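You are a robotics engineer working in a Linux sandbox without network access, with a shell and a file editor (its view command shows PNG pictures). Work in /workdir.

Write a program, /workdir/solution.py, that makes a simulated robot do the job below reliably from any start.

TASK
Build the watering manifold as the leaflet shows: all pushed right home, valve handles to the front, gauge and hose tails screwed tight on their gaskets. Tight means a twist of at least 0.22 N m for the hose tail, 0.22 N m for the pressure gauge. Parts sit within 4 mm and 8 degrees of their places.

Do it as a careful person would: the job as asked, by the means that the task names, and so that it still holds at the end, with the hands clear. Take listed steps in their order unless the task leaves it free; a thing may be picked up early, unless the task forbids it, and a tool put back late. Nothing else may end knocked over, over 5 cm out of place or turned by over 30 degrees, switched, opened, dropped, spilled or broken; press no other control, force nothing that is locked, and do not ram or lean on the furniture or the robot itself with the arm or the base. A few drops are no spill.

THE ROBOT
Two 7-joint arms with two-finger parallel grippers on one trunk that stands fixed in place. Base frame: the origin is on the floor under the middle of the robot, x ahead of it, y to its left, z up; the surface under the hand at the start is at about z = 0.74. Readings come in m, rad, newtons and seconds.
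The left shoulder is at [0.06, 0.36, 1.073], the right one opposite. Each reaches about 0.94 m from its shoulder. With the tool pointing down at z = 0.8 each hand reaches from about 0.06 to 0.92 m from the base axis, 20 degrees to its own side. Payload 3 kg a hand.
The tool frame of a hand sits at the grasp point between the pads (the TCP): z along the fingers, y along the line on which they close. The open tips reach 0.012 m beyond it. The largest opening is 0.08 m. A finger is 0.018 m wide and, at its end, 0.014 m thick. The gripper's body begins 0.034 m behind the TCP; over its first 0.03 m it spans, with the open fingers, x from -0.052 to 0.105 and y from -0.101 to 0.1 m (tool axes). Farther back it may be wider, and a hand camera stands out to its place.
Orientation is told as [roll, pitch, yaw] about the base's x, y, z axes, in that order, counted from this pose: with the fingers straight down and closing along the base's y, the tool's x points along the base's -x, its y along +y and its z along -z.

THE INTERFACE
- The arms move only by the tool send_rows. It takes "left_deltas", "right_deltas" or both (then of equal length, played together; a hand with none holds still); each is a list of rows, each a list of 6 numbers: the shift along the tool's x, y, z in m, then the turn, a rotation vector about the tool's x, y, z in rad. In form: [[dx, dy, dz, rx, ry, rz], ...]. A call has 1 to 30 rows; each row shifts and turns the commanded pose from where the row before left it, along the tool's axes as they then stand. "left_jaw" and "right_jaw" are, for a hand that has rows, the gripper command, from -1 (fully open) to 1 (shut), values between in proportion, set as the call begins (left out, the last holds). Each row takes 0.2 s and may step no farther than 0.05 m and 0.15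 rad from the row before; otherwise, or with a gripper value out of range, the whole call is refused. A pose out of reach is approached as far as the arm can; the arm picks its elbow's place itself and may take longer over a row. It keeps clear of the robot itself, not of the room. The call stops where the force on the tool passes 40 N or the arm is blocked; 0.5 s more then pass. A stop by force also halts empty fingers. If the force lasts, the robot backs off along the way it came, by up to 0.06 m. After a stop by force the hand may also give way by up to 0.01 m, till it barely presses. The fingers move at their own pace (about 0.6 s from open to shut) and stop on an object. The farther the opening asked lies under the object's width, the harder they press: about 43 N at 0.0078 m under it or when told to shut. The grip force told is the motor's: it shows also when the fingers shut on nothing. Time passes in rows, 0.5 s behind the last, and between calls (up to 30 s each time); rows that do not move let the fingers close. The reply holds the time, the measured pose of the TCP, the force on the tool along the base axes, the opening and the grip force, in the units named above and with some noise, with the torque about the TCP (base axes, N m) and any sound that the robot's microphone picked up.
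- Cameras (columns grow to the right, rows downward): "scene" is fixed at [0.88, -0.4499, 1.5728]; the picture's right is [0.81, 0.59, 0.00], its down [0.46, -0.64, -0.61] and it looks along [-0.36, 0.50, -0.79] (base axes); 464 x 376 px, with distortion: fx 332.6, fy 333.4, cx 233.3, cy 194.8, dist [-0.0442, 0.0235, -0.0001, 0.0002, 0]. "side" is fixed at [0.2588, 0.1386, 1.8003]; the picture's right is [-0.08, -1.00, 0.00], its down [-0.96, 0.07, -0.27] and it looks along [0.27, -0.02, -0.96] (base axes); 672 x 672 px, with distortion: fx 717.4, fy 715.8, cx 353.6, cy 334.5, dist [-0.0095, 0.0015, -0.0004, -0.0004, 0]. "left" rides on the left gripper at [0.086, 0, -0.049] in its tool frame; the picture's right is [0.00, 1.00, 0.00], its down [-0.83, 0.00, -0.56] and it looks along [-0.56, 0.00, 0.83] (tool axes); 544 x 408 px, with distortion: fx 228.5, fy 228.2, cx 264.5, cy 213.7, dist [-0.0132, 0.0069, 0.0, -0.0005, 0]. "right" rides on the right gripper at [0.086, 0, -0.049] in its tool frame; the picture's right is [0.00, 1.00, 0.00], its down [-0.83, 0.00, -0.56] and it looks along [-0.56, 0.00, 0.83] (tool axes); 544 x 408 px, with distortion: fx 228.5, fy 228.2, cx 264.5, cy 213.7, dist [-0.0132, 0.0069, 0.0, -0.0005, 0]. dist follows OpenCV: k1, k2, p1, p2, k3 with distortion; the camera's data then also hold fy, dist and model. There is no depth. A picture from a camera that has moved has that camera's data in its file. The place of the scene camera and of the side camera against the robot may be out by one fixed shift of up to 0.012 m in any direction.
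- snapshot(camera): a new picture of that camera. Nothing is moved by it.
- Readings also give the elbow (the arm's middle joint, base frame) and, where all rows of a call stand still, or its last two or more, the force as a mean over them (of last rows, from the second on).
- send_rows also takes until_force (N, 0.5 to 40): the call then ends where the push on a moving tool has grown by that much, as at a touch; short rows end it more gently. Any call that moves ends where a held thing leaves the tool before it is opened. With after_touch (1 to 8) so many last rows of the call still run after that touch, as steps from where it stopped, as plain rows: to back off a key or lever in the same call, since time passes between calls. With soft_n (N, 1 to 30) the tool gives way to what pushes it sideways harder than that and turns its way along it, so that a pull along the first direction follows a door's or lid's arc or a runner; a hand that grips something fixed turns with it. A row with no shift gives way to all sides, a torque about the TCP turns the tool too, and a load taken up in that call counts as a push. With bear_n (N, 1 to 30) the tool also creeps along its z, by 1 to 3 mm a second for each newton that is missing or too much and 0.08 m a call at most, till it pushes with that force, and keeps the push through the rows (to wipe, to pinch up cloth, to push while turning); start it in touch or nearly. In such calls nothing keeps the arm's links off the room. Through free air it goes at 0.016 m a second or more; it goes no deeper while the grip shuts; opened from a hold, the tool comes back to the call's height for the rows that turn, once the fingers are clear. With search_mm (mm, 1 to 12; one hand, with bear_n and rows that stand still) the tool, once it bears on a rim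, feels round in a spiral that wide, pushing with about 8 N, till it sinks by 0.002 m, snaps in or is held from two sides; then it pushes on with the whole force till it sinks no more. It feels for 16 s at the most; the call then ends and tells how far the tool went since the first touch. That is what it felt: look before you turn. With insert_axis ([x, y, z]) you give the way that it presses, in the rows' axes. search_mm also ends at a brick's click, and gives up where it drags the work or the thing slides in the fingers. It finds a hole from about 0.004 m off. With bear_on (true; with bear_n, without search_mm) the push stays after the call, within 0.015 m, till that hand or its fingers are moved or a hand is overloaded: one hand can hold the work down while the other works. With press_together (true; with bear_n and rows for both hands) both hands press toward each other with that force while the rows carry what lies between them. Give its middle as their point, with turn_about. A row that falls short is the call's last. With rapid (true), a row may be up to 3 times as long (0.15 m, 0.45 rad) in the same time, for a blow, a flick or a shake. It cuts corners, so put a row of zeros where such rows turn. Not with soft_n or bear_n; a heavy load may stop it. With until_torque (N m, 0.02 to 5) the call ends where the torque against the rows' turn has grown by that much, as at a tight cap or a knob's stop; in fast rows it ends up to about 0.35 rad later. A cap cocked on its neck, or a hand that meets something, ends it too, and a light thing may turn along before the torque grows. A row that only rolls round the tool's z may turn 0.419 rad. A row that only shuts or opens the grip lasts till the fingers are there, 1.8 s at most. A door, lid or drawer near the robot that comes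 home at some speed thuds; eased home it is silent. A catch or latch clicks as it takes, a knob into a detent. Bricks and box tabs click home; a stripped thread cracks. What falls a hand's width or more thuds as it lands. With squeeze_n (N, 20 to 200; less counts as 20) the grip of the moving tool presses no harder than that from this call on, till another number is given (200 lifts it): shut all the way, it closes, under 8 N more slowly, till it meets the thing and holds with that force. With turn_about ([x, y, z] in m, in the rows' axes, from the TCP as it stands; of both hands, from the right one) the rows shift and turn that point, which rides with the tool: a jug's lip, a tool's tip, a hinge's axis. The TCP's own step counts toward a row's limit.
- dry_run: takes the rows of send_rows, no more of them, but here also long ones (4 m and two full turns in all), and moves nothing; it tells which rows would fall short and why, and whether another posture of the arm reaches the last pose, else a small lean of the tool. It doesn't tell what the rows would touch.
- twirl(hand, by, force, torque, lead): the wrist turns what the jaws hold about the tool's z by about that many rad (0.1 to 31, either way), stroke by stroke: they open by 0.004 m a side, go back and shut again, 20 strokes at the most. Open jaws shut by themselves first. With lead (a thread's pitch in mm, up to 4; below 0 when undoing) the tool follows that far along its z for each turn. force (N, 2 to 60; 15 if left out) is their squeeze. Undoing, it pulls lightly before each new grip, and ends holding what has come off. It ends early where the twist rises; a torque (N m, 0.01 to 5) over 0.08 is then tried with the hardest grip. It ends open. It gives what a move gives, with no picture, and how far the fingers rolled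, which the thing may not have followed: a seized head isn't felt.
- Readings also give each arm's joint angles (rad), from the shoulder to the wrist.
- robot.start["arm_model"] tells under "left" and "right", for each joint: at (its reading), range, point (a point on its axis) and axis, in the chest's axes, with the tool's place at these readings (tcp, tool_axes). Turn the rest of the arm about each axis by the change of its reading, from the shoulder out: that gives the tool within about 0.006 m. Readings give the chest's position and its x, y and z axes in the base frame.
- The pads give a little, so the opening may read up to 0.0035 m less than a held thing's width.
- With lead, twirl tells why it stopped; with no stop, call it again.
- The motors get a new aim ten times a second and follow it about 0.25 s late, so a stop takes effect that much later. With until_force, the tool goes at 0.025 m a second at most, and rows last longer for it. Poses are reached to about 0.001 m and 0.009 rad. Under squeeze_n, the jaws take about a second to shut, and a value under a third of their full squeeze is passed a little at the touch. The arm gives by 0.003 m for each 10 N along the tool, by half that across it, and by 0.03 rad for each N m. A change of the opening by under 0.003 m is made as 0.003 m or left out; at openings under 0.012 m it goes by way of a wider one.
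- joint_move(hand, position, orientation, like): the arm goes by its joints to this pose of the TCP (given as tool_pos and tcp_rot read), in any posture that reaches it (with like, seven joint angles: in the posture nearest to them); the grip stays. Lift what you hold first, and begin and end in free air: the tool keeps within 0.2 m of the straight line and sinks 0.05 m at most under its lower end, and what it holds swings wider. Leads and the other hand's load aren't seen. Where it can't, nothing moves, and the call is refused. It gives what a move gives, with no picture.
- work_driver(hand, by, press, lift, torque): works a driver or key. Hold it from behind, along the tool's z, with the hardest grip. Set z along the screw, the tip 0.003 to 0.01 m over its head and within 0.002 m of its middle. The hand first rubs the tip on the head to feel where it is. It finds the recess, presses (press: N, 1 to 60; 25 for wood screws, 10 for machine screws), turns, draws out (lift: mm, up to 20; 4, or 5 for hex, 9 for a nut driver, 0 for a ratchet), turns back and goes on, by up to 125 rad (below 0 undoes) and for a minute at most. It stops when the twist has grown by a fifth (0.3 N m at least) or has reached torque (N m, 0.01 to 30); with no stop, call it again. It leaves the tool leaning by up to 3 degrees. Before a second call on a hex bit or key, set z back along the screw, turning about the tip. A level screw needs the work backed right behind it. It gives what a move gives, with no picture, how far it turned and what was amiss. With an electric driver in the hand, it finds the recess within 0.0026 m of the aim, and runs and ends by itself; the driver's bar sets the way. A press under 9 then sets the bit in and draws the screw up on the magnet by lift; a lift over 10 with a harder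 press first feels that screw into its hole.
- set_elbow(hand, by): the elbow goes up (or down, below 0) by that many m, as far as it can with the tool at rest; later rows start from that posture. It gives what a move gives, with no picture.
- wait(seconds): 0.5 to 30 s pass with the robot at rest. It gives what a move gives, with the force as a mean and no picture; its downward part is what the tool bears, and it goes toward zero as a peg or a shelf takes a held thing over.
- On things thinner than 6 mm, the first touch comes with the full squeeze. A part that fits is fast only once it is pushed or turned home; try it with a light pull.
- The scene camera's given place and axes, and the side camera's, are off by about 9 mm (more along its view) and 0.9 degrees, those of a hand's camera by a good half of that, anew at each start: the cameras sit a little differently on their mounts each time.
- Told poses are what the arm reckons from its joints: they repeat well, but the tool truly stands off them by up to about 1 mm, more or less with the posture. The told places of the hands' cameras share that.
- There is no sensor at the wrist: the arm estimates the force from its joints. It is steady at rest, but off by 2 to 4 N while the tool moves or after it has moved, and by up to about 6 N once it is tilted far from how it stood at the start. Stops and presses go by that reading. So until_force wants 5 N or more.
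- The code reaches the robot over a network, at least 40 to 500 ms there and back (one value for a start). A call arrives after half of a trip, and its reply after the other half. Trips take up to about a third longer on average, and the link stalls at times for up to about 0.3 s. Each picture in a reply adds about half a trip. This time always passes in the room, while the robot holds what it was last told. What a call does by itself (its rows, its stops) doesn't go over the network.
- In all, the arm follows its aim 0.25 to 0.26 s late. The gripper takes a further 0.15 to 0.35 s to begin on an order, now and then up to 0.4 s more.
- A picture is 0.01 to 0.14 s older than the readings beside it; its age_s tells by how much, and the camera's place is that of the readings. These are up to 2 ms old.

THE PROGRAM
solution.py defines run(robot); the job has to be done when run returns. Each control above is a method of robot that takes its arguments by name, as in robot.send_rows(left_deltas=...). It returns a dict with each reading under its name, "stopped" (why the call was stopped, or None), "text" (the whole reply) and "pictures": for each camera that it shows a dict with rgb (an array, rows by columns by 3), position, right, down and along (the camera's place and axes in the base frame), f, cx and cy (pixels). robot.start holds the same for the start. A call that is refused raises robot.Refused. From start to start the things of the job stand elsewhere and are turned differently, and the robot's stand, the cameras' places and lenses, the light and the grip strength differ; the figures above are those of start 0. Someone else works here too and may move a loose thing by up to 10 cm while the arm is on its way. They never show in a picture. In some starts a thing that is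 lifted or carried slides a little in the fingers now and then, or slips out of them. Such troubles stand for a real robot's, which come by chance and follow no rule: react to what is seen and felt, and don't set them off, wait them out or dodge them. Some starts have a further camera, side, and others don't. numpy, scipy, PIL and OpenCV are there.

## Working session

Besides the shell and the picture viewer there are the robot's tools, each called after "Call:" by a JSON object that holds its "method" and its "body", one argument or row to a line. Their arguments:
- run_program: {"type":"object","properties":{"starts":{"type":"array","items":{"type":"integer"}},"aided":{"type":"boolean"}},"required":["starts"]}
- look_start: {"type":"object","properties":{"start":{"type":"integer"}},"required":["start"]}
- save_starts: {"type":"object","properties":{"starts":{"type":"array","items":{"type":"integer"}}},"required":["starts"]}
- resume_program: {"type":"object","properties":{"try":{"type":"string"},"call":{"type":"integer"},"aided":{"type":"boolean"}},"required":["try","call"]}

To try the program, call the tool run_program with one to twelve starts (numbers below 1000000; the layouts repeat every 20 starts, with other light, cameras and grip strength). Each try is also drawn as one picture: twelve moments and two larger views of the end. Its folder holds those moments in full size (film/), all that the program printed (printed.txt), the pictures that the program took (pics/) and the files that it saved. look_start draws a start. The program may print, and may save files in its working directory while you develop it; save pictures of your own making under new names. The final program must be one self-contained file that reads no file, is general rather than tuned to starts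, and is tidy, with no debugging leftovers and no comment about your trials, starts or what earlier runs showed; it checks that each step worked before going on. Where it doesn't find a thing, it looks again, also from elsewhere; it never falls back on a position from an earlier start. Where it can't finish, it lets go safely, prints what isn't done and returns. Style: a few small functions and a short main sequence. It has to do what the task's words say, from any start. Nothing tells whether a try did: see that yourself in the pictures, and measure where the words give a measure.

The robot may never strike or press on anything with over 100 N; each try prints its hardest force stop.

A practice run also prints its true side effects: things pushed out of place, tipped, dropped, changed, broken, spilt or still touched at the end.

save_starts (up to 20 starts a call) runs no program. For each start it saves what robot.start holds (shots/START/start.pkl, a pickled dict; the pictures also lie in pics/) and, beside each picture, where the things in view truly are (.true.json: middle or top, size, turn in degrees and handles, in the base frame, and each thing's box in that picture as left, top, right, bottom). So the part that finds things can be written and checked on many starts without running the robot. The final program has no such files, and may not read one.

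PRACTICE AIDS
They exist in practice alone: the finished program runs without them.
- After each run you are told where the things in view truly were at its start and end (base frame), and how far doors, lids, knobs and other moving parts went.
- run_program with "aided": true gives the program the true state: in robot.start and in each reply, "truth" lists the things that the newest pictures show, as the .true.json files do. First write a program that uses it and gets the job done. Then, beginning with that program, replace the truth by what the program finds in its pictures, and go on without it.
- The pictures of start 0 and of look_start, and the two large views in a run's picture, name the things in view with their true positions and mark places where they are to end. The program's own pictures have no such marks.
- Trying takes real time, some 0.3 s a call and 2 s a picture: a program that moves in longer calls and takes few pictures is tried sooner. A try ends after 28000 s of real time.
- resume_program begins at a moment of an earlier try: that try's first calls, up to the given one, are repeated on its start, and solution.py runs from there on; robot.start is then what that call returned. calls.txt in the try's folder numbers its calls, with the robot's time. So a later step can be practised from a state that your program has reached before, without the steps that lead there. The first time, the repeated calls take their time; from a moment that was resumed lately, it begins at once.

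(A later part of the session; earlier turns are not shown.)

View /workdir/v/a.png

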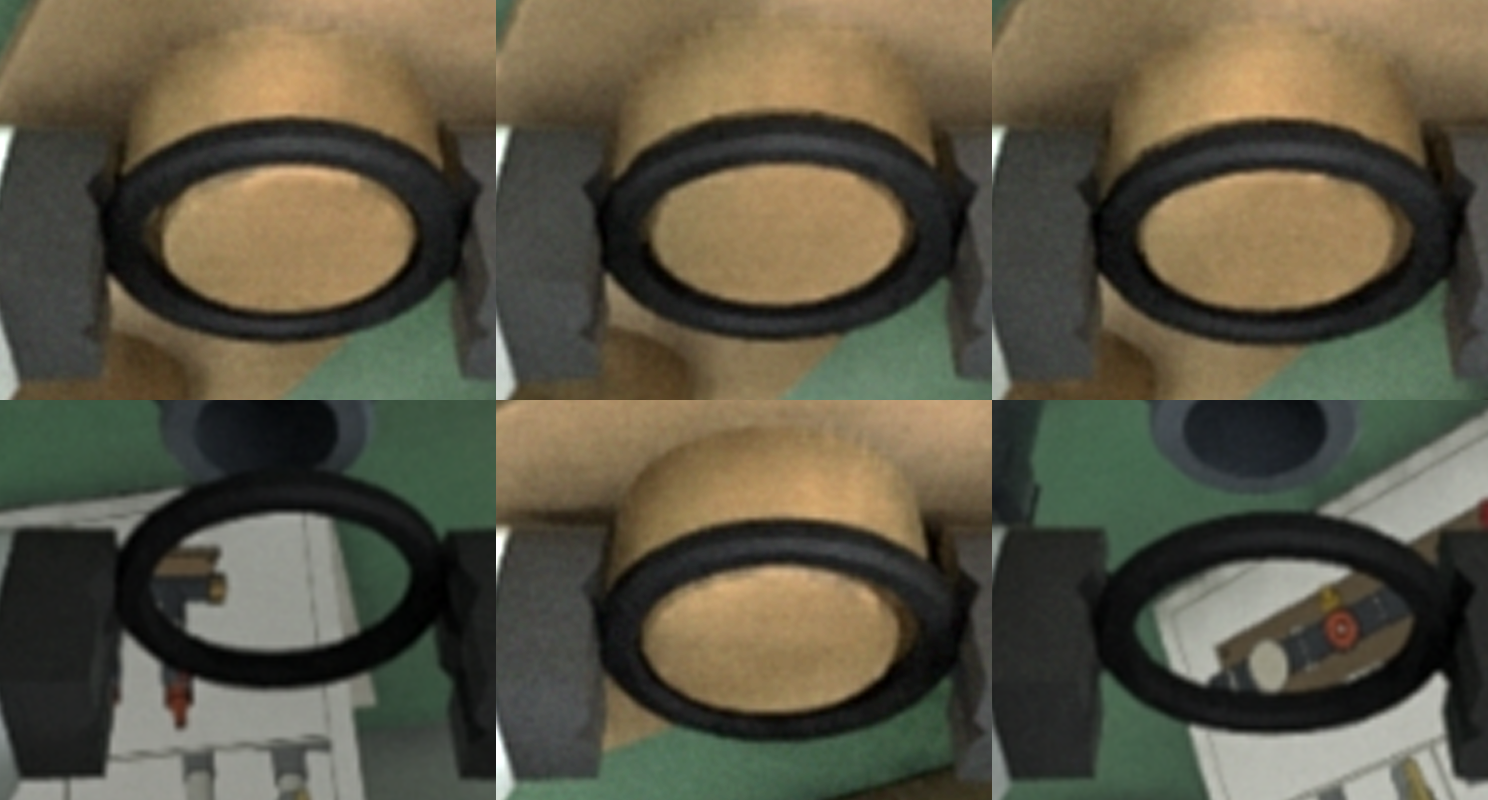

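```bash
cd /workdir; wc -l src/*.py; cat src/a_head.py src/b_shapes.py src/c_view.py
```

```text
   69 src/a_head.py
  150 src/b_shapes.py
  146 src/c_view.py
  158 src/d_arm.py
  131 src/e_find.py
   86 src/f_bench.py
  198 src/g_plan.py
  161 src/h_look.py
  229 src/i_work.py
   56 src/j_main.py
 1384 total
"""Builds the watering manifold with two arms, guided by the two hand cameras."""
import itertools
from contextlib import contextmanager, suppress
from dataclasses import dataclass, replace

import cv2
import numpy as np
from scipy.ndimage import distance_transform_edt, map_coordinates
from scipy.optimize import least_squares
from scipy.spatial import cKDTree
from scipy.spatial.transform import Rotation

TABLE = 0.74
X, Y, UP = np.eye(3)
deg = np.radians


class Trouble(Exception):
    """A step did not work."""


def turn(vector):
    return Rotation.from_rotvec(vector).as_matrix()


def unit(vectors):
    return vectors / (np.linalg.norm(vectors, axis=-1, keepdims=True) + 1e-12)


def wrap(angle):
    return (angle + np.pi) % (2 * np.pi) - np.pi


@dataclass(eq=False)
class Pose:
    pos: np.ndarray
    rot: np.ndarray

    def __matmul__(self, other):
        """Chains two poses, or carries points from this frame into its parent."""
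        if isinstance(other, Pose):
            return Pose(self @ other.pos, self.rot @ other.rot)
        return np.asarray(other) @ self.rot.T + self.pos

    def inverse(self):
        return Pose(-self.pos @ self.rot, self.rot.T)

    def moved(self, shift):
        return Pose(self.pos + shift, self.rot)

    def raised(self, level):
        """The pose, lifted to that height if it is lower."""
        return self.moved(UP * max(level - self.pos[2], 0))

    @property
    def axis(self):
        return self.rot[:, 2]

    @property
    def tilt(self):
        return np.arccos(np.clip(self.rot[2, 2], -1, 1))

    @property
    def yaw(self):
        return np.arctan2(self.rot[1, 0], self.rot[0, 0])


def frame(x=0.0, y=0.0, z=0.0, yaw=0.0, pitch=0.0):
    return Pose(np.array([x, y, z]), turn(UP * yaw) @ turn(Y * pitch))
# ---------------------------------------------------------------- shapes of the parts

class Turned:
    """A turned solid, given by its section: (radius, height) corners in mm, anticlockwise."""
    CELL, MARGIN, SIDES = 0.00025, 0.02, 32

    def __init__(self, colour, section, place=frame()):
        self.colour, self.place = colour, place
        self.section = np.array(section) / 1000
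        self.low = self.section[:, 1].min() - self.MARGIN
        cells = (self.section - [0, self.low]) / self.CELL
        solid = np.zeros((cells.max(0) + self.MARGIN / self.CELL).astype(int)[::-1], np.uint8)
        cv2.fillPoly(solid, [np.round(cells).astype(np.int32)], 1)
        outside, inside = distance_transform_edt(1 - solid), distance_transform_edt(solid)
        self.depth = (outside - np.maximum(inside - 1, 0)) * self.CELL
        reach, top = self.section.max(0)
        self.corners = place @ list(itertools.product((-reach, reach), (-reach, reach), (self.low + self.MARGIN, top)))

    def distance(self, points):
        p = self.place.inverse() @ points
        cells = np.stack([p[..., 2] - self.low, np.hypot(p[..., 0], p[..., 1])]) / self.CELL
        return map_coordinates(self.depth, cells, order=0, mode='nearest')

    def edges(self):
        """Rows of point, direction, the normals of the two faces that meet there, and sharpness."""
        def spun(vector, shift=0.0):
            angle = (np.arange(self.SIDES) + shift) * 2 * np.pi / self.SIDES
            return np.c_[vector[0] * np.cos(angle), vector[0] * np.sin(angle), np.full(self.SIDES, vector[1])]

        steps = np.roll(self.section, -1, 0) - self.section
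        normals = unit(steps[:, ::-1] * [1, -1])
        rows = []
        for corner, step, normal, before in zip(self.section, steps, normals, np.roll(normals, 1, 0)):
            if corner[0] > 0 and before[0] * normal[1] > before[1] * normal[0]:
                rows.append((spun(corner), spun([1, 0], self.SIDES / 4), spun(before), spun(normal),
                             before @ normal < 0.6))
            count = int(abs(step[1]) / 0.003) if corner[0] > 0 else 0
            for part in (np.arange(count) + 0.5) / max(count, 1):
                rows.append((spun(corner + part * step), spun(unit(step)), spun(normal, -0.5), spun(normal, 0.5), False))
        rot = self.place.rot.T
        return np.vstack([np.c_[self.place @ p, t @ rot, a @ rot, b @ rot, np.full(self.SIDES, sharp)]
                          for p, t, a, b, sharp in rows])


class Slab:
    """A box between two corners in mm."""

    def __init__(self, colour, low, high):
        self.colour, self.corners = colour, np.array([low, high]) / 1000

    def distance(self, points):
        beyond = np.maximum(self.corners[0] - points, points - self.corners[1])
        return np.linalg.norm(np.maximum(beyond, 0), axis=-1) + np.minimum(beyond.max(-1), 0)

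    def edges(self):
        rows, middle, half = [], self.corners.mean(0), np.ptp(self.corners, axis=0) / 2
        for along, first, second in ((X, Y, UP), (X, -Y, UP), (Y, X, UP), (Y, -X, UP)):
            for step in np.arange(0.003 - half @ along, half @ along, 0.005):
                rows.append(np.r_[middle + half * (first + second) + step * along, along, first, second, 1])
        return np.array(rows)


class Shape:
    """Coloured pieces, with their edges and with sample points inside, on and around them."""

    def __init__(self, *pieces):
        self.pieces = pieces
        self.edges = np.vstack([piece.edges() for piece in pieces])
        corners = np.vstack([piece.corners for piece in pieces])
        spans = zip(corners.min(0) - 0.012, corners.max(0) + 0.012)
        grid = np.stack(np.meshgrid(*[np.arange(a, b, 0.003) for a, b in spans]), -1)
        grid += np.random.default_rng(0).uniform(-0.0015, 0.0015, grid.shape)
        depth = self.distance(grid)
        beside = np.minimum.accumulate(depth, axis=2) > 0.005

        def some(chosen, count):
            return np.random.default_rng(0).permutation(grid[chosen])[:count]

        inner, hues = (depth < -0.0005) & (depth > -0.008), self.colours(grid)
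        self.inside = np.vstack([some(inner & (hues == hue), 90) for hue in np.unique(hues[inner])])
        self.around, self.skin = some(beside & (depth < 0.01), 150), some((depth < 0.0002) & (depth > -0.002), 1500)

    def colours(self, points):
        """The paint of the piece that is nearest to each point."""
        nearest = np.argmin([piece.distance(points) for piece in self.pieces], axis=0)
        return np.array([HUES[piece.colour] for piece in self.pieces])[nearest]

    def distance(self, points):
        return np.min([piece.distance(points) for piece in self.pieces], axis=0)

    def contour(self, eye):
        """Points and directions of the outline and the creases that are seen from eye."""
        sight = unit(eye - self.edges[:, :3])
        first, second = [(self.edges[:, k:k + 3] * sight).sum(1) > 0 for k in (6, 9)]
        shown = (first != second) | (first & (self.edges[:, 12] > 0))
        edges, sight = self.edges[shown], sight[shown]
        rays = edges[:, None, :3] + sight[:, None] * np.geomspace(0.0005, 0.08, 24)[:, None]
        edges = edges[self.distance(rays).min(1) > -0.0005]
        return edges[:, :3], edges[:, 3:6]


def tube(colour, radius, low, high, bore=0.0, place=frame()):
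    mouth = [(bore, high), (bore, high - 2), (0, high - 2)] if bore else [(0, high)]
    return Turned(colour, [(0, low), (radius, low), (radius, high), *mouth], place)


def valve(colour):
    body = [(0, 0), (15.7, 0), (15.7, 15), (19.2, 24), (20.5, 31), (20.7, 44), (19.5, 52), (17.8, 62), (13, 62),
            (13, 76), (8.8, 76), (8.8, 74), (0, 74)]
    return Shape(Turned('grey', body), tube(colour, 11.3, 18, 30.5, place=frame(z=0.0375, pitch=deg(90))),
                 tube(colour, 5.8, 13.5, 65, place=frame(x=0.0355)))


# Log colour of each paint against the table's: the two ends of its run of (red/green, blue/green),
# the spread beside that run, and the range of its lightness.
PAINTS = {
    'table': ((-0.12, -0.09), (0.07, 0.045), 0.035, (-1.5, 0.8)),
    'white': ((0.19, 0.1), (0.29, 0.24), 0.035, (-0.7, 1.5)),
    'grey': ((0.08, 0.17), (0.24, 0.33), 0.04, (-1.1, 0.3)),
    'black': ((0.15, 0.15), (0.4, 0.05), 0.12, (-3.0, -1.4)),
    'wood': ((0.44, 0.0), (0.52, -0.19), 0.045, (-0.8, 0.8)),
    'orange': ((0.95, -0.2), (1.2, -1.0), 0.11, (-1.4, 0.6)),
    'red': ((1.1, 0.12), (1.8, 0.05), 0.11, (-1.4, 0.6)),
    'yellow': ((0.46, -0.38), (0.45, -2.4), 0.08, (-1.4, 0.6)),
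    'blue': ((-0.05, 0.6), (-0.33, 0.95), 0.11, (-1.4, 0.6)),
}
HUES = {name: k for k, name in enumerate(PAINTS)}
SOCKETS = (0.1425, 0.0475, -0.0475, -0.1425)  # along the manifold, from the brass end
PEGS = [frame(y=y, z=0.0207) for y in (0.0975, 0.0325, -0.0325, -0.0975)]
PIPE = frame(z=0.036, yaw=deg(90), pitch=deg(90))
SHAPES = {
    'manifold': Shape(tube('grey', 15.7, -189, 190, place=PIPE), tube('white', 13, -216, -189, place=PIPE),
                      tube('yellow', 17.6, 190, 210.5, place=PIPE), Slab('wood', (-40, -199.5, 0), (40, 199.5, 11.7)),
                      *[tube('grey', 15.7, 36, 82.5, 13.1, frame(y=y)) for y in SOCKETS]),
    'peg strip': Shape(Slab('wood', (-30, -130, 0), (30, 130, 8)),
                       *[tube('wood', r, -12.7, top, place=peg) for peg in PEGS for r, top in ((12.3, 1), (16.3, -1.8))]),
    'stop end': Shape(Turned('grey', [(13.2, 0), (15.8, 0), (15.8, 24.5), (14, 27.5), (0, 27.5), (0, 24), (13.2, 24)])),
    'riser': Shape(tube('white', 13, 0, 70, 10.4)),
    'red valve': valve('red'),
    'blue valve': valve('blue'),
    'yellow valve': valve('yellow'),
    'adaptor': Shape(tube('grey', 15.7, 0, 22), tube('grey', 17.8, 22, 36), tube('grey', 13, 36, 50, 8.8)),
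    'gasket': Shape(Turned('black', [(15 + 2.4 * np.cos(a), 2 * np.sin(a)) for a in np.arange(8) * np.pi / 4])),
    'hose tail': Shape(Turned('orange', [(13.7, 0), (16.8, 0), (16.8, 15), (7.8, 15), (7.9, 36), (7.1, 42.6),
                                         (4.6, 42.6), (4.6, 12), (13.7, 12)])),
    'gauge': Shape(tube('yellow', 16.8, 0, 16), tube('black', 24.9, 23.5, 43.7), tube('white', 22.7, 40, 44)),
}
# Tilt and roll, in degrees, of the parts that have fallen over.
LYING = {'end': [(90, 0), (180, 0)], 'riser': [(90, 0)], 'valve': [(90, 70), (90, -70)], 'adaptor': [(90, 0), (180, 0)],
         'tail': [(112, 0)], 'gauge': [(70, 0), (180, 0)]}
# ---------------------------------------------------------------- pictures

def hand_boxes(opening):
    """The hand as boxes in the tool frame, the fingers first."""
    boxes = []
    for side in (-1, 1):
        for thick, back, front in ((0.015, -0.009, 0.012), (0.026, -0.034, -0.009)):
            near, far = sorted(side * (opening / 2 + np.array([0, thick])))
            boxes.append([(-0.0095, near, back), (0.0095, far, front)])
    return np.array(boxes + [[(-0.022, -0.101, -0.1), (0.022, 0.101, -0.034)],
                             [(-0.032, -0.101, -0.15), (0.032, 0.101, -0.06)],
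                             [(-0.052, -0.017, -0.08), (-0.02, 0.017, -0.044)],
                             [(0.02, -0.016, -0.1), (0.11, 0.016, -0.047)],
                             [(-0.046, -0.046, -0.26), (0.046, 0.046, -0.1)]])


def corners(boxes):
    return np.array([corner for box in boxes for corner in itertools.product(*box.T)])


def log_colour(rgb):
    r, g, b = np.moveaxis(np.log(rgb + 4), -1, 0)
    return np.stack([(r + g + b) / 3, r - g, b - g], -1)


class Camera:
    """What is learnt about a hand camera: how it sits on its mount and how it shows the table's green."""

    def __init__(self):
        self.mount, self.green = np.zeros(6), None

    def learn_green(self, views):
        spots = np.array(list(itertools.product(np.arange(0.32, 0.75, 0.01), np.arange(-0.4, 0.5, 0.01), [TABLE])))
        seen = np.vstack([log_colour(v.sample(v.rgb, v.project(spots[v.shows(spots)]))) for v in views])
        tint = seen[:, 1] + seen[:, 2]
        self.green = np.median(seen[tint < np.percentile(tint, 85)], axis=0)


class View:
    """A picture from a hand camera."""

    def __init__(self, picture, camera, tool, opening):
        self.picture, self.camera = picture, camera
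        u, _, vt = np.linalg.svd(np.stack([picture['right'], picture['down'], picture['along']], 1))
        self.told = Pose(np.array(picture['position']), u @ vt)
        self.rgb = cv2.GaussianBlur(picture['rgb'].astype(np.float32), (0, 0), 0.8)
        self.tones = self.rgb @ np.float32([[0.33, -1.2, 0.8], [0.34, 2.4, 0.0], [0.33, -1.2, -0.8]])
        self.tool, self.opening, self.cached = tool, opening, {}

    @property
    def pose(self):
        return self.told @ Pose(self.camera.mount[3:], turn(self.camera.mount[:3]))

    def project(self, points):
        p, lens = self.pose.inverse() @ points, self.picture
        x, y = [np.clip(p[..., k] / np.maximum(p[..., 2], 1e-3), -3, 3) for k in (0, 1)]
        k1, k2, p1, p2, k3 = lens['dist']
        r = x * x + y * y
        gain = 1 + np.minimum(r, 3) * (k1 + np.minimum(r, 3) * k2)
        return np.stack([lens['f'] * (x * gain + 2 * p1 * x * y + p2 * (r + 2 * x * x)) + lens['cx'],
                         lens['fy'] * (y * gain + p1 * (r + 2 * y * y) + 2 * p2 * x * y) + lens['cy']], -1)

    @staticmethod
    def sample(image, pixels):
        if pixels.size == 0:
            return np.zeros(pixels.shape[:-1] + image.shape[2:], np.float32)
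        grid = pixels.astype(np.float32).reshape(len(pixels), -1, 2)
        return cv2.remap(image, grid, None, cv2.INTER_LINEAR).reshape(pixels.shape[:-1] + image.shape[2:])

    def open_view(self):
        """1 where the hand itself is not in the way."""
        key = ('open', *self.camera.mount)
        if key not in self.cached:
            mask = np.ones(self.rgb.shape[:2], np.float32)
            for box in hand_boxes(self.opening)[:5]:
                pixels = self.project(self.tool @ corners([box]))
                cv2.fillConvexPoly(mask, cv2.convexHull(np.round(pixels).astype(np.int32)), 0)
            size = 7 if self.camera.mount.any() else 31
            self.cached[key] = cv2.erode(mask, np.ones((size, size)), borderValue=0)
        return self.cached[key]

    def shows(self, points):
        return self.sample(self.open_view(), self.project(points)) > 0.99

    def paints(self):
        """For each pixel, how likely each paint is."""
        if 'paints' not in self.cached:
            colour, like = log_colour(self.rgb) - self.camera.green, []
            for first, last, spread, lightness in PAINTS.values():
                run, tint = np.subtract(last, first), colour[..., 1:] - first
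                beside = tint - np.clip(tint @ run / (run @ run), 0, 1)[..., None] * run
                beyond = colour[..., 0] - np.clip(colour[..., 0], *lightness)
                like.append((1 + (beside ** 2).sum(-1) / spread ** 2 / 6 + (beyond / 0.35) ** 2) ** -4)
            self.cached['paints'] = np.moveaxis(like / (sum(like) + 0.01), 0, -1).astype(np.float32, order='C')
        return self.cached['paints']

    def edges_near(self, points, directions, reach):
        """The picture's edges within reach (pixels) of a contour: pixel, normal and strength of each."""
        pixels = self.project(points)
        along = unit(self.project(points + directions * 0.0005) - pixels)
        normals = along[:, ::-1] * [1, -1]
        offsets = np.arange(-reach - 1.5, reach + 1.6, 0.5)
        lines = pixels[:, None] + offsets[:, None] * normals[:, None]
        tones = sum(self.sample(self.tones, lines + k * along[:, None]) for k in (-1, 0, 1)) / 3
        slope = np.linalg.norm(tones[:, 4:] - tones[:, :-4], axis=-1) / (tones[..., 0].mean(1, keepdims=True) + 25)
        left, middle, right = slope[:, :-2], slope[:, 1:-1], slope[:, 2:]
        offsets = offsets[3:-3]
        peaks = np.minimum(middle, 0.25) * ((middle >= left) & (middle > right)) * np.exp(-0.5 * (offsets / reach) ** 2)
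        best = (np.arange(len(points)), peaks.argmax(1))
        fine = 0.25 * (left - right)[best] / np.minimum((left + right - 2 * middle)[best], -1e-6)
        found = pixels + (offsets[best[1]] + np.clip(fine, -0.25, 0.25))[:, None] * normals
        return found, normals, np.where(peaks[best] > 0, np.clip(middle[best] / 0.12 - 0.25, 0, 1), 0)


def fit_edges(views, shapes, place, values, spread, reaches=(4, 3, 2, 1.5)):
    """Adjusts values till the shapes, at the poses that place(values) gives, lie on the pictures' edges.

    spread tells how far off each value may be. Returns the values and the share of the contours that was met.
    """
    first = np.array(values, float)
    steps, met = np.zeros(len(first)), 0.0
    for reach in reaches:
        matches = []
        for (k, pose), view in itertools.product(enumerate(place(first + steps * spread)), views):
            points, directions = shapes[k].contour(pose.inverse() @ view.pose.pos)
            shown = view.shows(pose @ points)
            if shown.sum() > 5:
                matches.append((view, k, points[shown],
                                *view.edges_near(pose @ points[shown], directions[shown] @ pose.rot.T, reach)))
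        if not matches:
            break
        weights = np.concatenate([match[-1] for match in matches])

        def misses(steps):
            poses = place(first + steps * spread)
            return np.concatenate([((view.project(poses[k] @ points) - found) * normals).sum(1)
                                   for view, k, points, found, normals, _ in matches])

        def residuals(steps):
            miss = misses(steps) / (0.25 * reach)
            return np.r_[np.sign(miss) * np.sqrt(weights * np.log1p(miss ** 2)), steps]

        steps = least_squares(residuals, steps, max_nfev=12).x
        met = np.mean(weights * (np.abs(misses(steps)) < 1))
    place(first + steps * spread)
    return first + steps * spread, met
```

```bash
cd /workdir; cat src/d_arm.py src/e_find.py
```

```text
# ---------------------------------------------------------------- arms

DOWN = Pose(np.zeros(3), np.diag([-1.0, 1.0, -1.0]))
OPEN = 0.08


def hand(position, yaw=0.0, pitch=0.0):
    """A pose of the tool. Its fingers close level; a positive pitch lifts its camera."""
    return frame(*position, yaw, pitch) @ DOWN


def rotation_between(first, second):
    return Rotation.from_matrix(second @ np.swapaxes(first, -1, -2)).as_rotvec()


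def apart(first, second):
    return np.linalg.norm(first.pos - second.pos) + 0.3 * np.linalg.norm(rotation_between(first.rot, second.rot))


class Linkage:
    """The kinematics of one arm, for many postures at once."""

    def __init__(self, model, chest):
        self.at, self.range = np.array(model['at']), np.array(model['range']).T
        self.points, self.axes = chest @ model['point'], unit(np.array(model['axis']) @ chest.rot.T)
        self.tool = chest @ Pose(np.array(model['tcp']), Rotation.from_matrix(np.transpose(model['tool_axes'])).as_matrix())

    def forward(self, angles):
        """The tool's position and rotation, and a point and the direction of each joint's axis."""
        rot, shift, points, axes = np.tile(np.eye(3), (len(angles), 1, 1)), 0, [], []
        for point, axis, angle in zip(self.points, self.axes, (angles - self.at).T):
            points.append(rot @ point + shift)
            axes.append(rot @ axis)
            rot = rot @ turn(np.outer(angle, axis))
            shift = points[-1] - rot @ point
        return rot @ self.tool.pos + shift, rot @ self.tool.rot, np.stack(points, 1), np.stack(axes, 1)

    def solve(self, poses):
        """Joint angles, elbow up, for each pose, and their slack to the limits (below 0: out of reach)."""
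        goal, facing = np.array([p.pos for p in poses]), np.array([p.rot for p in poses])
        wrist, middle = goal - 0.2 * facing[..., 2] - self.points[0], self.range.mean(0)
        angles, freedom = np.tile([0.0, 0.3, 0.0, 2.0, 0.0, 0.85, 0.0], (len(poses), 1)), np.arange(7) != 2
        angles[:, 0] = self.axes[0, 2] * np.arctan2(wrist[:, 1], wrist[:, 0])
        _, rot, _, axes = self.forward(angles)
        angles[:, 6] = (rotation_between(rot, facing) * axes[:, 6]).sum(1)
        for _ in range(20):
            position, rot, points, axes = self.forward(angles)
            error = np.c_[goal - position, 0.3 * rotation_between(rot, facing)]
            rates = np.concatenate([np.cross(axes, position[:, None] - points), 0.3 * axes], -1) * freedom[:, None]
            push = np.linalg.solve(np.swapaxes(rates, 1, 2) @ rates + 1e-4 * np.eye(6), error[..., None])
            step = (rates @ push)[..., 0]
            angles = wrap(angles + step / np.maximum(np.abs(step).max(1, keepdims=True) / 0.3, 1) - middle) + middle
        slack = np.minimum(angles - self.range[0], self.range[1] - angles)
        slack[:, 3] = np.minimum(slack[:, 3], angles[:, 3] - 0.5)
        return angles, np.where(np.linalg.norm(error, axis=1) < 0.001, slack.min(1), -1)


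class Arm:
    """One arm with its gripper and camera. The arms share one dict of the newest readings."""

    def __init__(self, robot, name, readings):
        self.robot, self.name, self.readings = robot, name, readings
        self.side, self.camera = (1 if name == 'left' else -1), Camera()
        chest = Pose(np.array(readings['chest position']), np.transpose(readings['chest axes']))
        self.linkage = Linkage(readings['arm_model'][name], chest)
        self.aim, self.load = self.pose, None  # the commanded pose, and the plan for the thing that is held

    def read(self, what):
        return np.array(self.readings[f'{self.name}_{what}'])

    @property
    def pose(self):
        return Pose(self.read('tool_pos'), Rotation.from_euler('xyz', self.read('tcp_rot')).as_matrix()) @ DOWN

    def ask(self, control, **arguments):
        try:
            return getattr(self.robot, control)(**arguments)
        except self.robot.Refused as refusal:
            raise Trouble(f'{control} was refused: {refusal}') from refusal

    def call(self, control, **arguments):
        """Uses a control that leaves the tool at a pose of its own; returns why it stopped, if it did."""
        self.readings.update(self.ask(control, **arguments))
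        self.aim = self.pose
        return self.readings['stopped'] or ''

    def rows(self, poses):
        steps = [a.inverse() @ b for a, b in zip([self.aim] + poses, poses)]
        return [np.r_[step.pos, Rotation.from_matrix(step.rot).as_rotvec()].tolist() for step in steps]

    def follow(self, poses, opening=None, **options):
        """Plays one row for each pose, and goes on if a held thing has only slid. Tells whether the tool got there."""
        if opening is not None:
            options[f'{self.name}_jaw'] = float(np.clip(1 - 2 * opening / OPEN, -1, 1))
        slides = 0
        while poses:
            part, poses = poses[:30], poses[30:]
            stopped = self.call('send_rows', **{f'{self.name}_deltas': self.rows(part)}, **options)
            if 'left the tool' in stopped and self.read('width') > 0.02 and slides < 5:
                poses, slides = part[np.argmin([apart(self.aim, pose) for pose in part]):] + poses, slides + 1
                continue
            shift, twist = self.aim.pos - part[-1].pos, rotation_between(part[-1].rot, self.aim.rot)
            if stopped or np.linalg.norm(shift) > 0.004 or np.linalg.norm(twist) > 0.04:
                return False
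            self.aim = Pose(part[-1].pos + shift / 2, turn(twist / 2) @ part[-1].rot)
        return True

    def try_move(self, goal, pace=0.04, **options):
        """Goes straight to goal, by at most pace a row."""
        shift, twist = goal.pos - self.aim.pos, rotation_between(self.aim.rot, goal.rot)
        count = int(max(np.linalg.norm(shift) / pace, np.linalg.norm(twist) / 0.13)) + 1
        return self.follow([Pose(self.aim.pos + shift * part, turn(twist * part) @ self.aim.rot)
                            for part in np.arange(1, count + 1) / count], **options)

    def move(self, goal, pace=0.04, **options):
        if not self.try_move(goal, pace, **options):
            raise Trouble(f'the {self.name} hand did not get there: {self.readings["stopped"] or "it fell short"}')

    def settle(self, goal, within=0.0004):
        """Corrects the position till it is as close as asked."""
        self.move(goal, 0.01)
        for _ in range(8):
            if np.linalg.norm(self.pose.pos - goal.pos) > within:
                self.move(goal)

    def jaws(self, opening, **options):
        self.follow([self.aim], opening, **options)
        return float(self.read('width'))

    def route(self, goal):
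        """A path to goal that the joints can follow, and the posture, elbow up, in which it ends."""
        (posture,), _ = self.linkage.solve([goal])
        positions, rots, _, _ = self.linkage.forward(np.linspace(self.read('joint angles'), posture, 200))
        positions[:, 2] = np.linspace(self.aim.pos[2], goal.pos[2], 200)
        turns = np.linalg.norm(rotation_between(rots[:-1], rots[1:]), axis=1)
        rows = np.cumsum(np.maximum(np.linalg.norm(np.diff(positions, axis=0), axis=1) / 0.035, turns / 0.11))
        inner = [Pose(positions[k], rots[k]) for k in np.searchsorted(rows, np.arange(1, rows[-1]))]
        return [self.aim, *inner, goal], posture

    def swing(self, path, posture, opening=None):
        """Follows a route through free air; where the arm gets tangled, it ends the way by its joints."""
        if self.follow(path[1:], opening) and np.abs(self.read('joint angles') - posture).max() < 0.9:
            return
        if self.readings['stopped']:
            raise Trouble(f'the {self.name} hand was stopped on its way: {self.readings["stopped"]}')
        goal = path[-1]
        self.try_move(self.aim.raised(1.08))
        self.call('joint_move', hand=self.name, position=goal.raised(1.08).pos.tolist(), like=posture.tolist(),
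                  orientation=Rotation.from_matrix(goal.rot @ DOWN.rot).as_euler('xyz').tolist())
        self.move(goal)

    def reaches(self, path):
        """Asks the robot whether the tool can go straight from pose to pose."""
        return 'short' not in self.ask('dry_run', **{f'{self.name}_deltas': self.rows(path)})['text']

    def look(self):
        picture = self.ask('snapshot', camera=self.name)['pictures'][self.name]
        return View(picture, self.camera, self.pose, float(self.read('width')))
# ---------------------------------------------------------------- finding things

@dataclass(eq=False)
class Thing:
    name: str
    pose: Pose
    fitted: bool = False

    @property
    def shape(self):
        return SHAPES[self.name]

    @property
    def middle(self):
        return self.pose @ self.shape.inside.mean(0)

    @property
    def skin(self):
        return self.pose @ self.shape.skin

    @property
    def mounted(self):
        """Whether it is on the manifold, finished or not."""
        return self.pose.pos[2] > TABLE + 0.033


class Evidence:
    """For each small cell of the space over the table: how much of each paint the views see in it."""
    CELL, LOW, COUNT, RIM = 0.004, np.array([0.16, -0.6, TABLE + 0.002]), (200, 330, 21), 70

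    def __init__(self, views):
        self.ground = self.LOW + np.moveaxis(np.indices((*self.COUNT[:2], 1)), 0, -1)[:, :, 0] * self.CELL
        layers = []
        for level in range(self.COUNT[2]):
            points, seen, count = self.ground + UP * level * self.CELL, 0, 0.3
            for view in views:
                pixels = view.project(points)
                shown = view.sample(view.open_view(), pixels)[..., None]
                seen, count = seen + shown * view.sample(view.paints(), pixels), count + shown
            layers.append(np.moveaxis(seen / count, -1, 0))
        self.paint = np.pad(np.stack(layers, 1), [(0, 0), (0, 0), (self.RIM,) * 2, (self.RIM,) * 2])
        self.paint[HUES['table']] = np.minimum(self.paint[HUES['table']] / 0.3, 1)  # a few views tell that a cell is empty

    def empty(self):
        return self.paint[HUES['table'], :, self.RIM:-self.RIM, self.RIM:-self.RIM] > 0.5

    def mean(self, points, colours):
        """The mean of those paints at those points, for each shift of the points over the table."""
        cells = np.round((points - UP * self.LOW[2]) / self.CELL).astype(int) + [self.RIM, self.RIM, 0]
        kept = (points[:, 2] > TABLE) & (cells[:, 2] < self.COUNT[2])
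        return sum(self.paint[colour, z, x:x + self.COUNT[0], y:y + self.COUNT[1]]
                   for (x, y, z), colour in zip(cells[kept], colours[kept])) / kept.sum()

    def scores(self, shape, pose):
        own, beside = [self.mean(pose @ points, shape.colours(points)) for points in (shape.inside, shape.around)]
        hollow, free = [self.mean(pose @ points, np.full(len(points), HUES['table']))
                        for points in (shape.inside, shape.around)]
        return own - 0.4 * beside + 0.5 * (free - hollow)

    def candidates(self, name, poses, others):
        """Likely places for such a thing that are clear of the others, with their scores, the best first."""
        scores = np.array([self.scores(SHAPES[name], pose) - 0.1 * (pose.axis[2] < 0.9) for pose in poses])
        tilts = np.array([round(pose.axis[2], 2) for pose in poses])
        for _ in range(200):
            choice, *cell = np.unravel_index(scores.argmax(), scores.shape)
            spot, score = self.ground[tuple(cell)], scores.max()
            if score < 0.3:
                return
            thing = Thing(name, poses[choice].moved(spot * [1, 1, 0]))
            scores[np.ix_(tilts == tilts[choice], *[range(max(k - 3, 0), min(k + 4, n)) for k, n in zip(cell, self.COUNT)])] = 0
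            if not any(overlap(thing, other) for other in others):
                yield score, thing


def overlap(thing, other):
    return np.mean(other.shape.distance(other.pose.inverse() @ thing.pose @ thing.shape.inside) < 0.001) > 0.08


def likeness(thing, views):
    """The share of a thing's place that has the thing's colours in the views."""
    points, shares = thing.pose @ thing.shape.inside, []
    for view in views:
        paints = view.sample(view.paints(), view.project(points))
        shares += list(paints[np.arange(len(points)), thing.shape.colours(thing.shape.inside)][view.shows(points)])
    return np.mean(shares) if shares else 0.0


def resting_poses(name):
    """The ways in which a part may rest on the table with its middle over the origin, upright first."""
    shape, yaws = SHAPES[name], np.arange(12) * np.pi / 6
    poses = [frame(yaw=yaw) for yaw in (yaws if 'valve' in name else [0])]
    for tilt, roll in LYING.get(name.split()[-1], []):
        poses += [frame(yaw=yaw, pitch=deg(tilt)) @ frame(yaw=deg(roll)) for yaw in (yaws if tilt < 180 else [0])]
    return [grounded(shape, pose.moved(-(pose @ shape.inside.mean(0)))) for pose in poses]


def grounded(shape, pose):
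    return pose.moved(UP * (TABLE - (pose @ shape.edges[:, :3])[:, 2].min()))


def nudged(pose, values):
    """The pose after a shift and a turn about its own origin, in base axes."""
    return Pose(pose.pos + values[:3], turn(values[3:]) @ pose.rot)


def calibrate(arm, views, things):
    """Finds how the arm's camera sits on its mount, and with it the true places of things that stand on the table."""
    def place(values):
        arm.camera.mount = values[:6]
        return [nudged(thing.pose, np.r_[x, y, 0, 0, 0, yaw]) for thing, (x, y, yaw) in zip(things, values[6:].reshape(-1, 3))]

    spread = np.r_[[0.01] * 3, [0.006] * 3, [0.008, 0.008, 0.04] * len(things)]
    values, met = fit_edges(views, [thing.shape for thing in things], place, np.r_[arm.camera.mount, 0 * spread[6:]],
                            spread, (14, 11, 8, 6, 4, 3, 2, 1.5, 1.5))
    for thing, pose in zip(things, place(values)):
        thing.pose = pose
    return met


def refine(thing, views, reaches=(4, 3, 2, 1.5), spread=(0.004, 0.004, 0, 0, 0, 0.3)):
    """Lays a thing on the edges in the views that show it best. Returns the share of its contours that was met."""
    def place(values):
        return [Pose(middle + values[:3], turn(values[3:])) @ thing.pose.moved(-middle)]

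    upright = thing.pose.axis[2] > 0.9
    middle = thing.pose.pos if upright else thing.middle
    spread = np.multiply(spread, [1, 1, 1, 1, 1, thing.name.endswith(('valve', 'strip')) or not upright])
    views = sorted(views, key=lambda view: np.linalg.norm(view.pose.pos - middle) + (not view.shows(thing.middle[None])[0]))[:6]
    values, met = fit_edges(views, [thing.shape], place, np.zeros(6), spread, reaches)
    thing.pose = place(values)[0]
    return met
```

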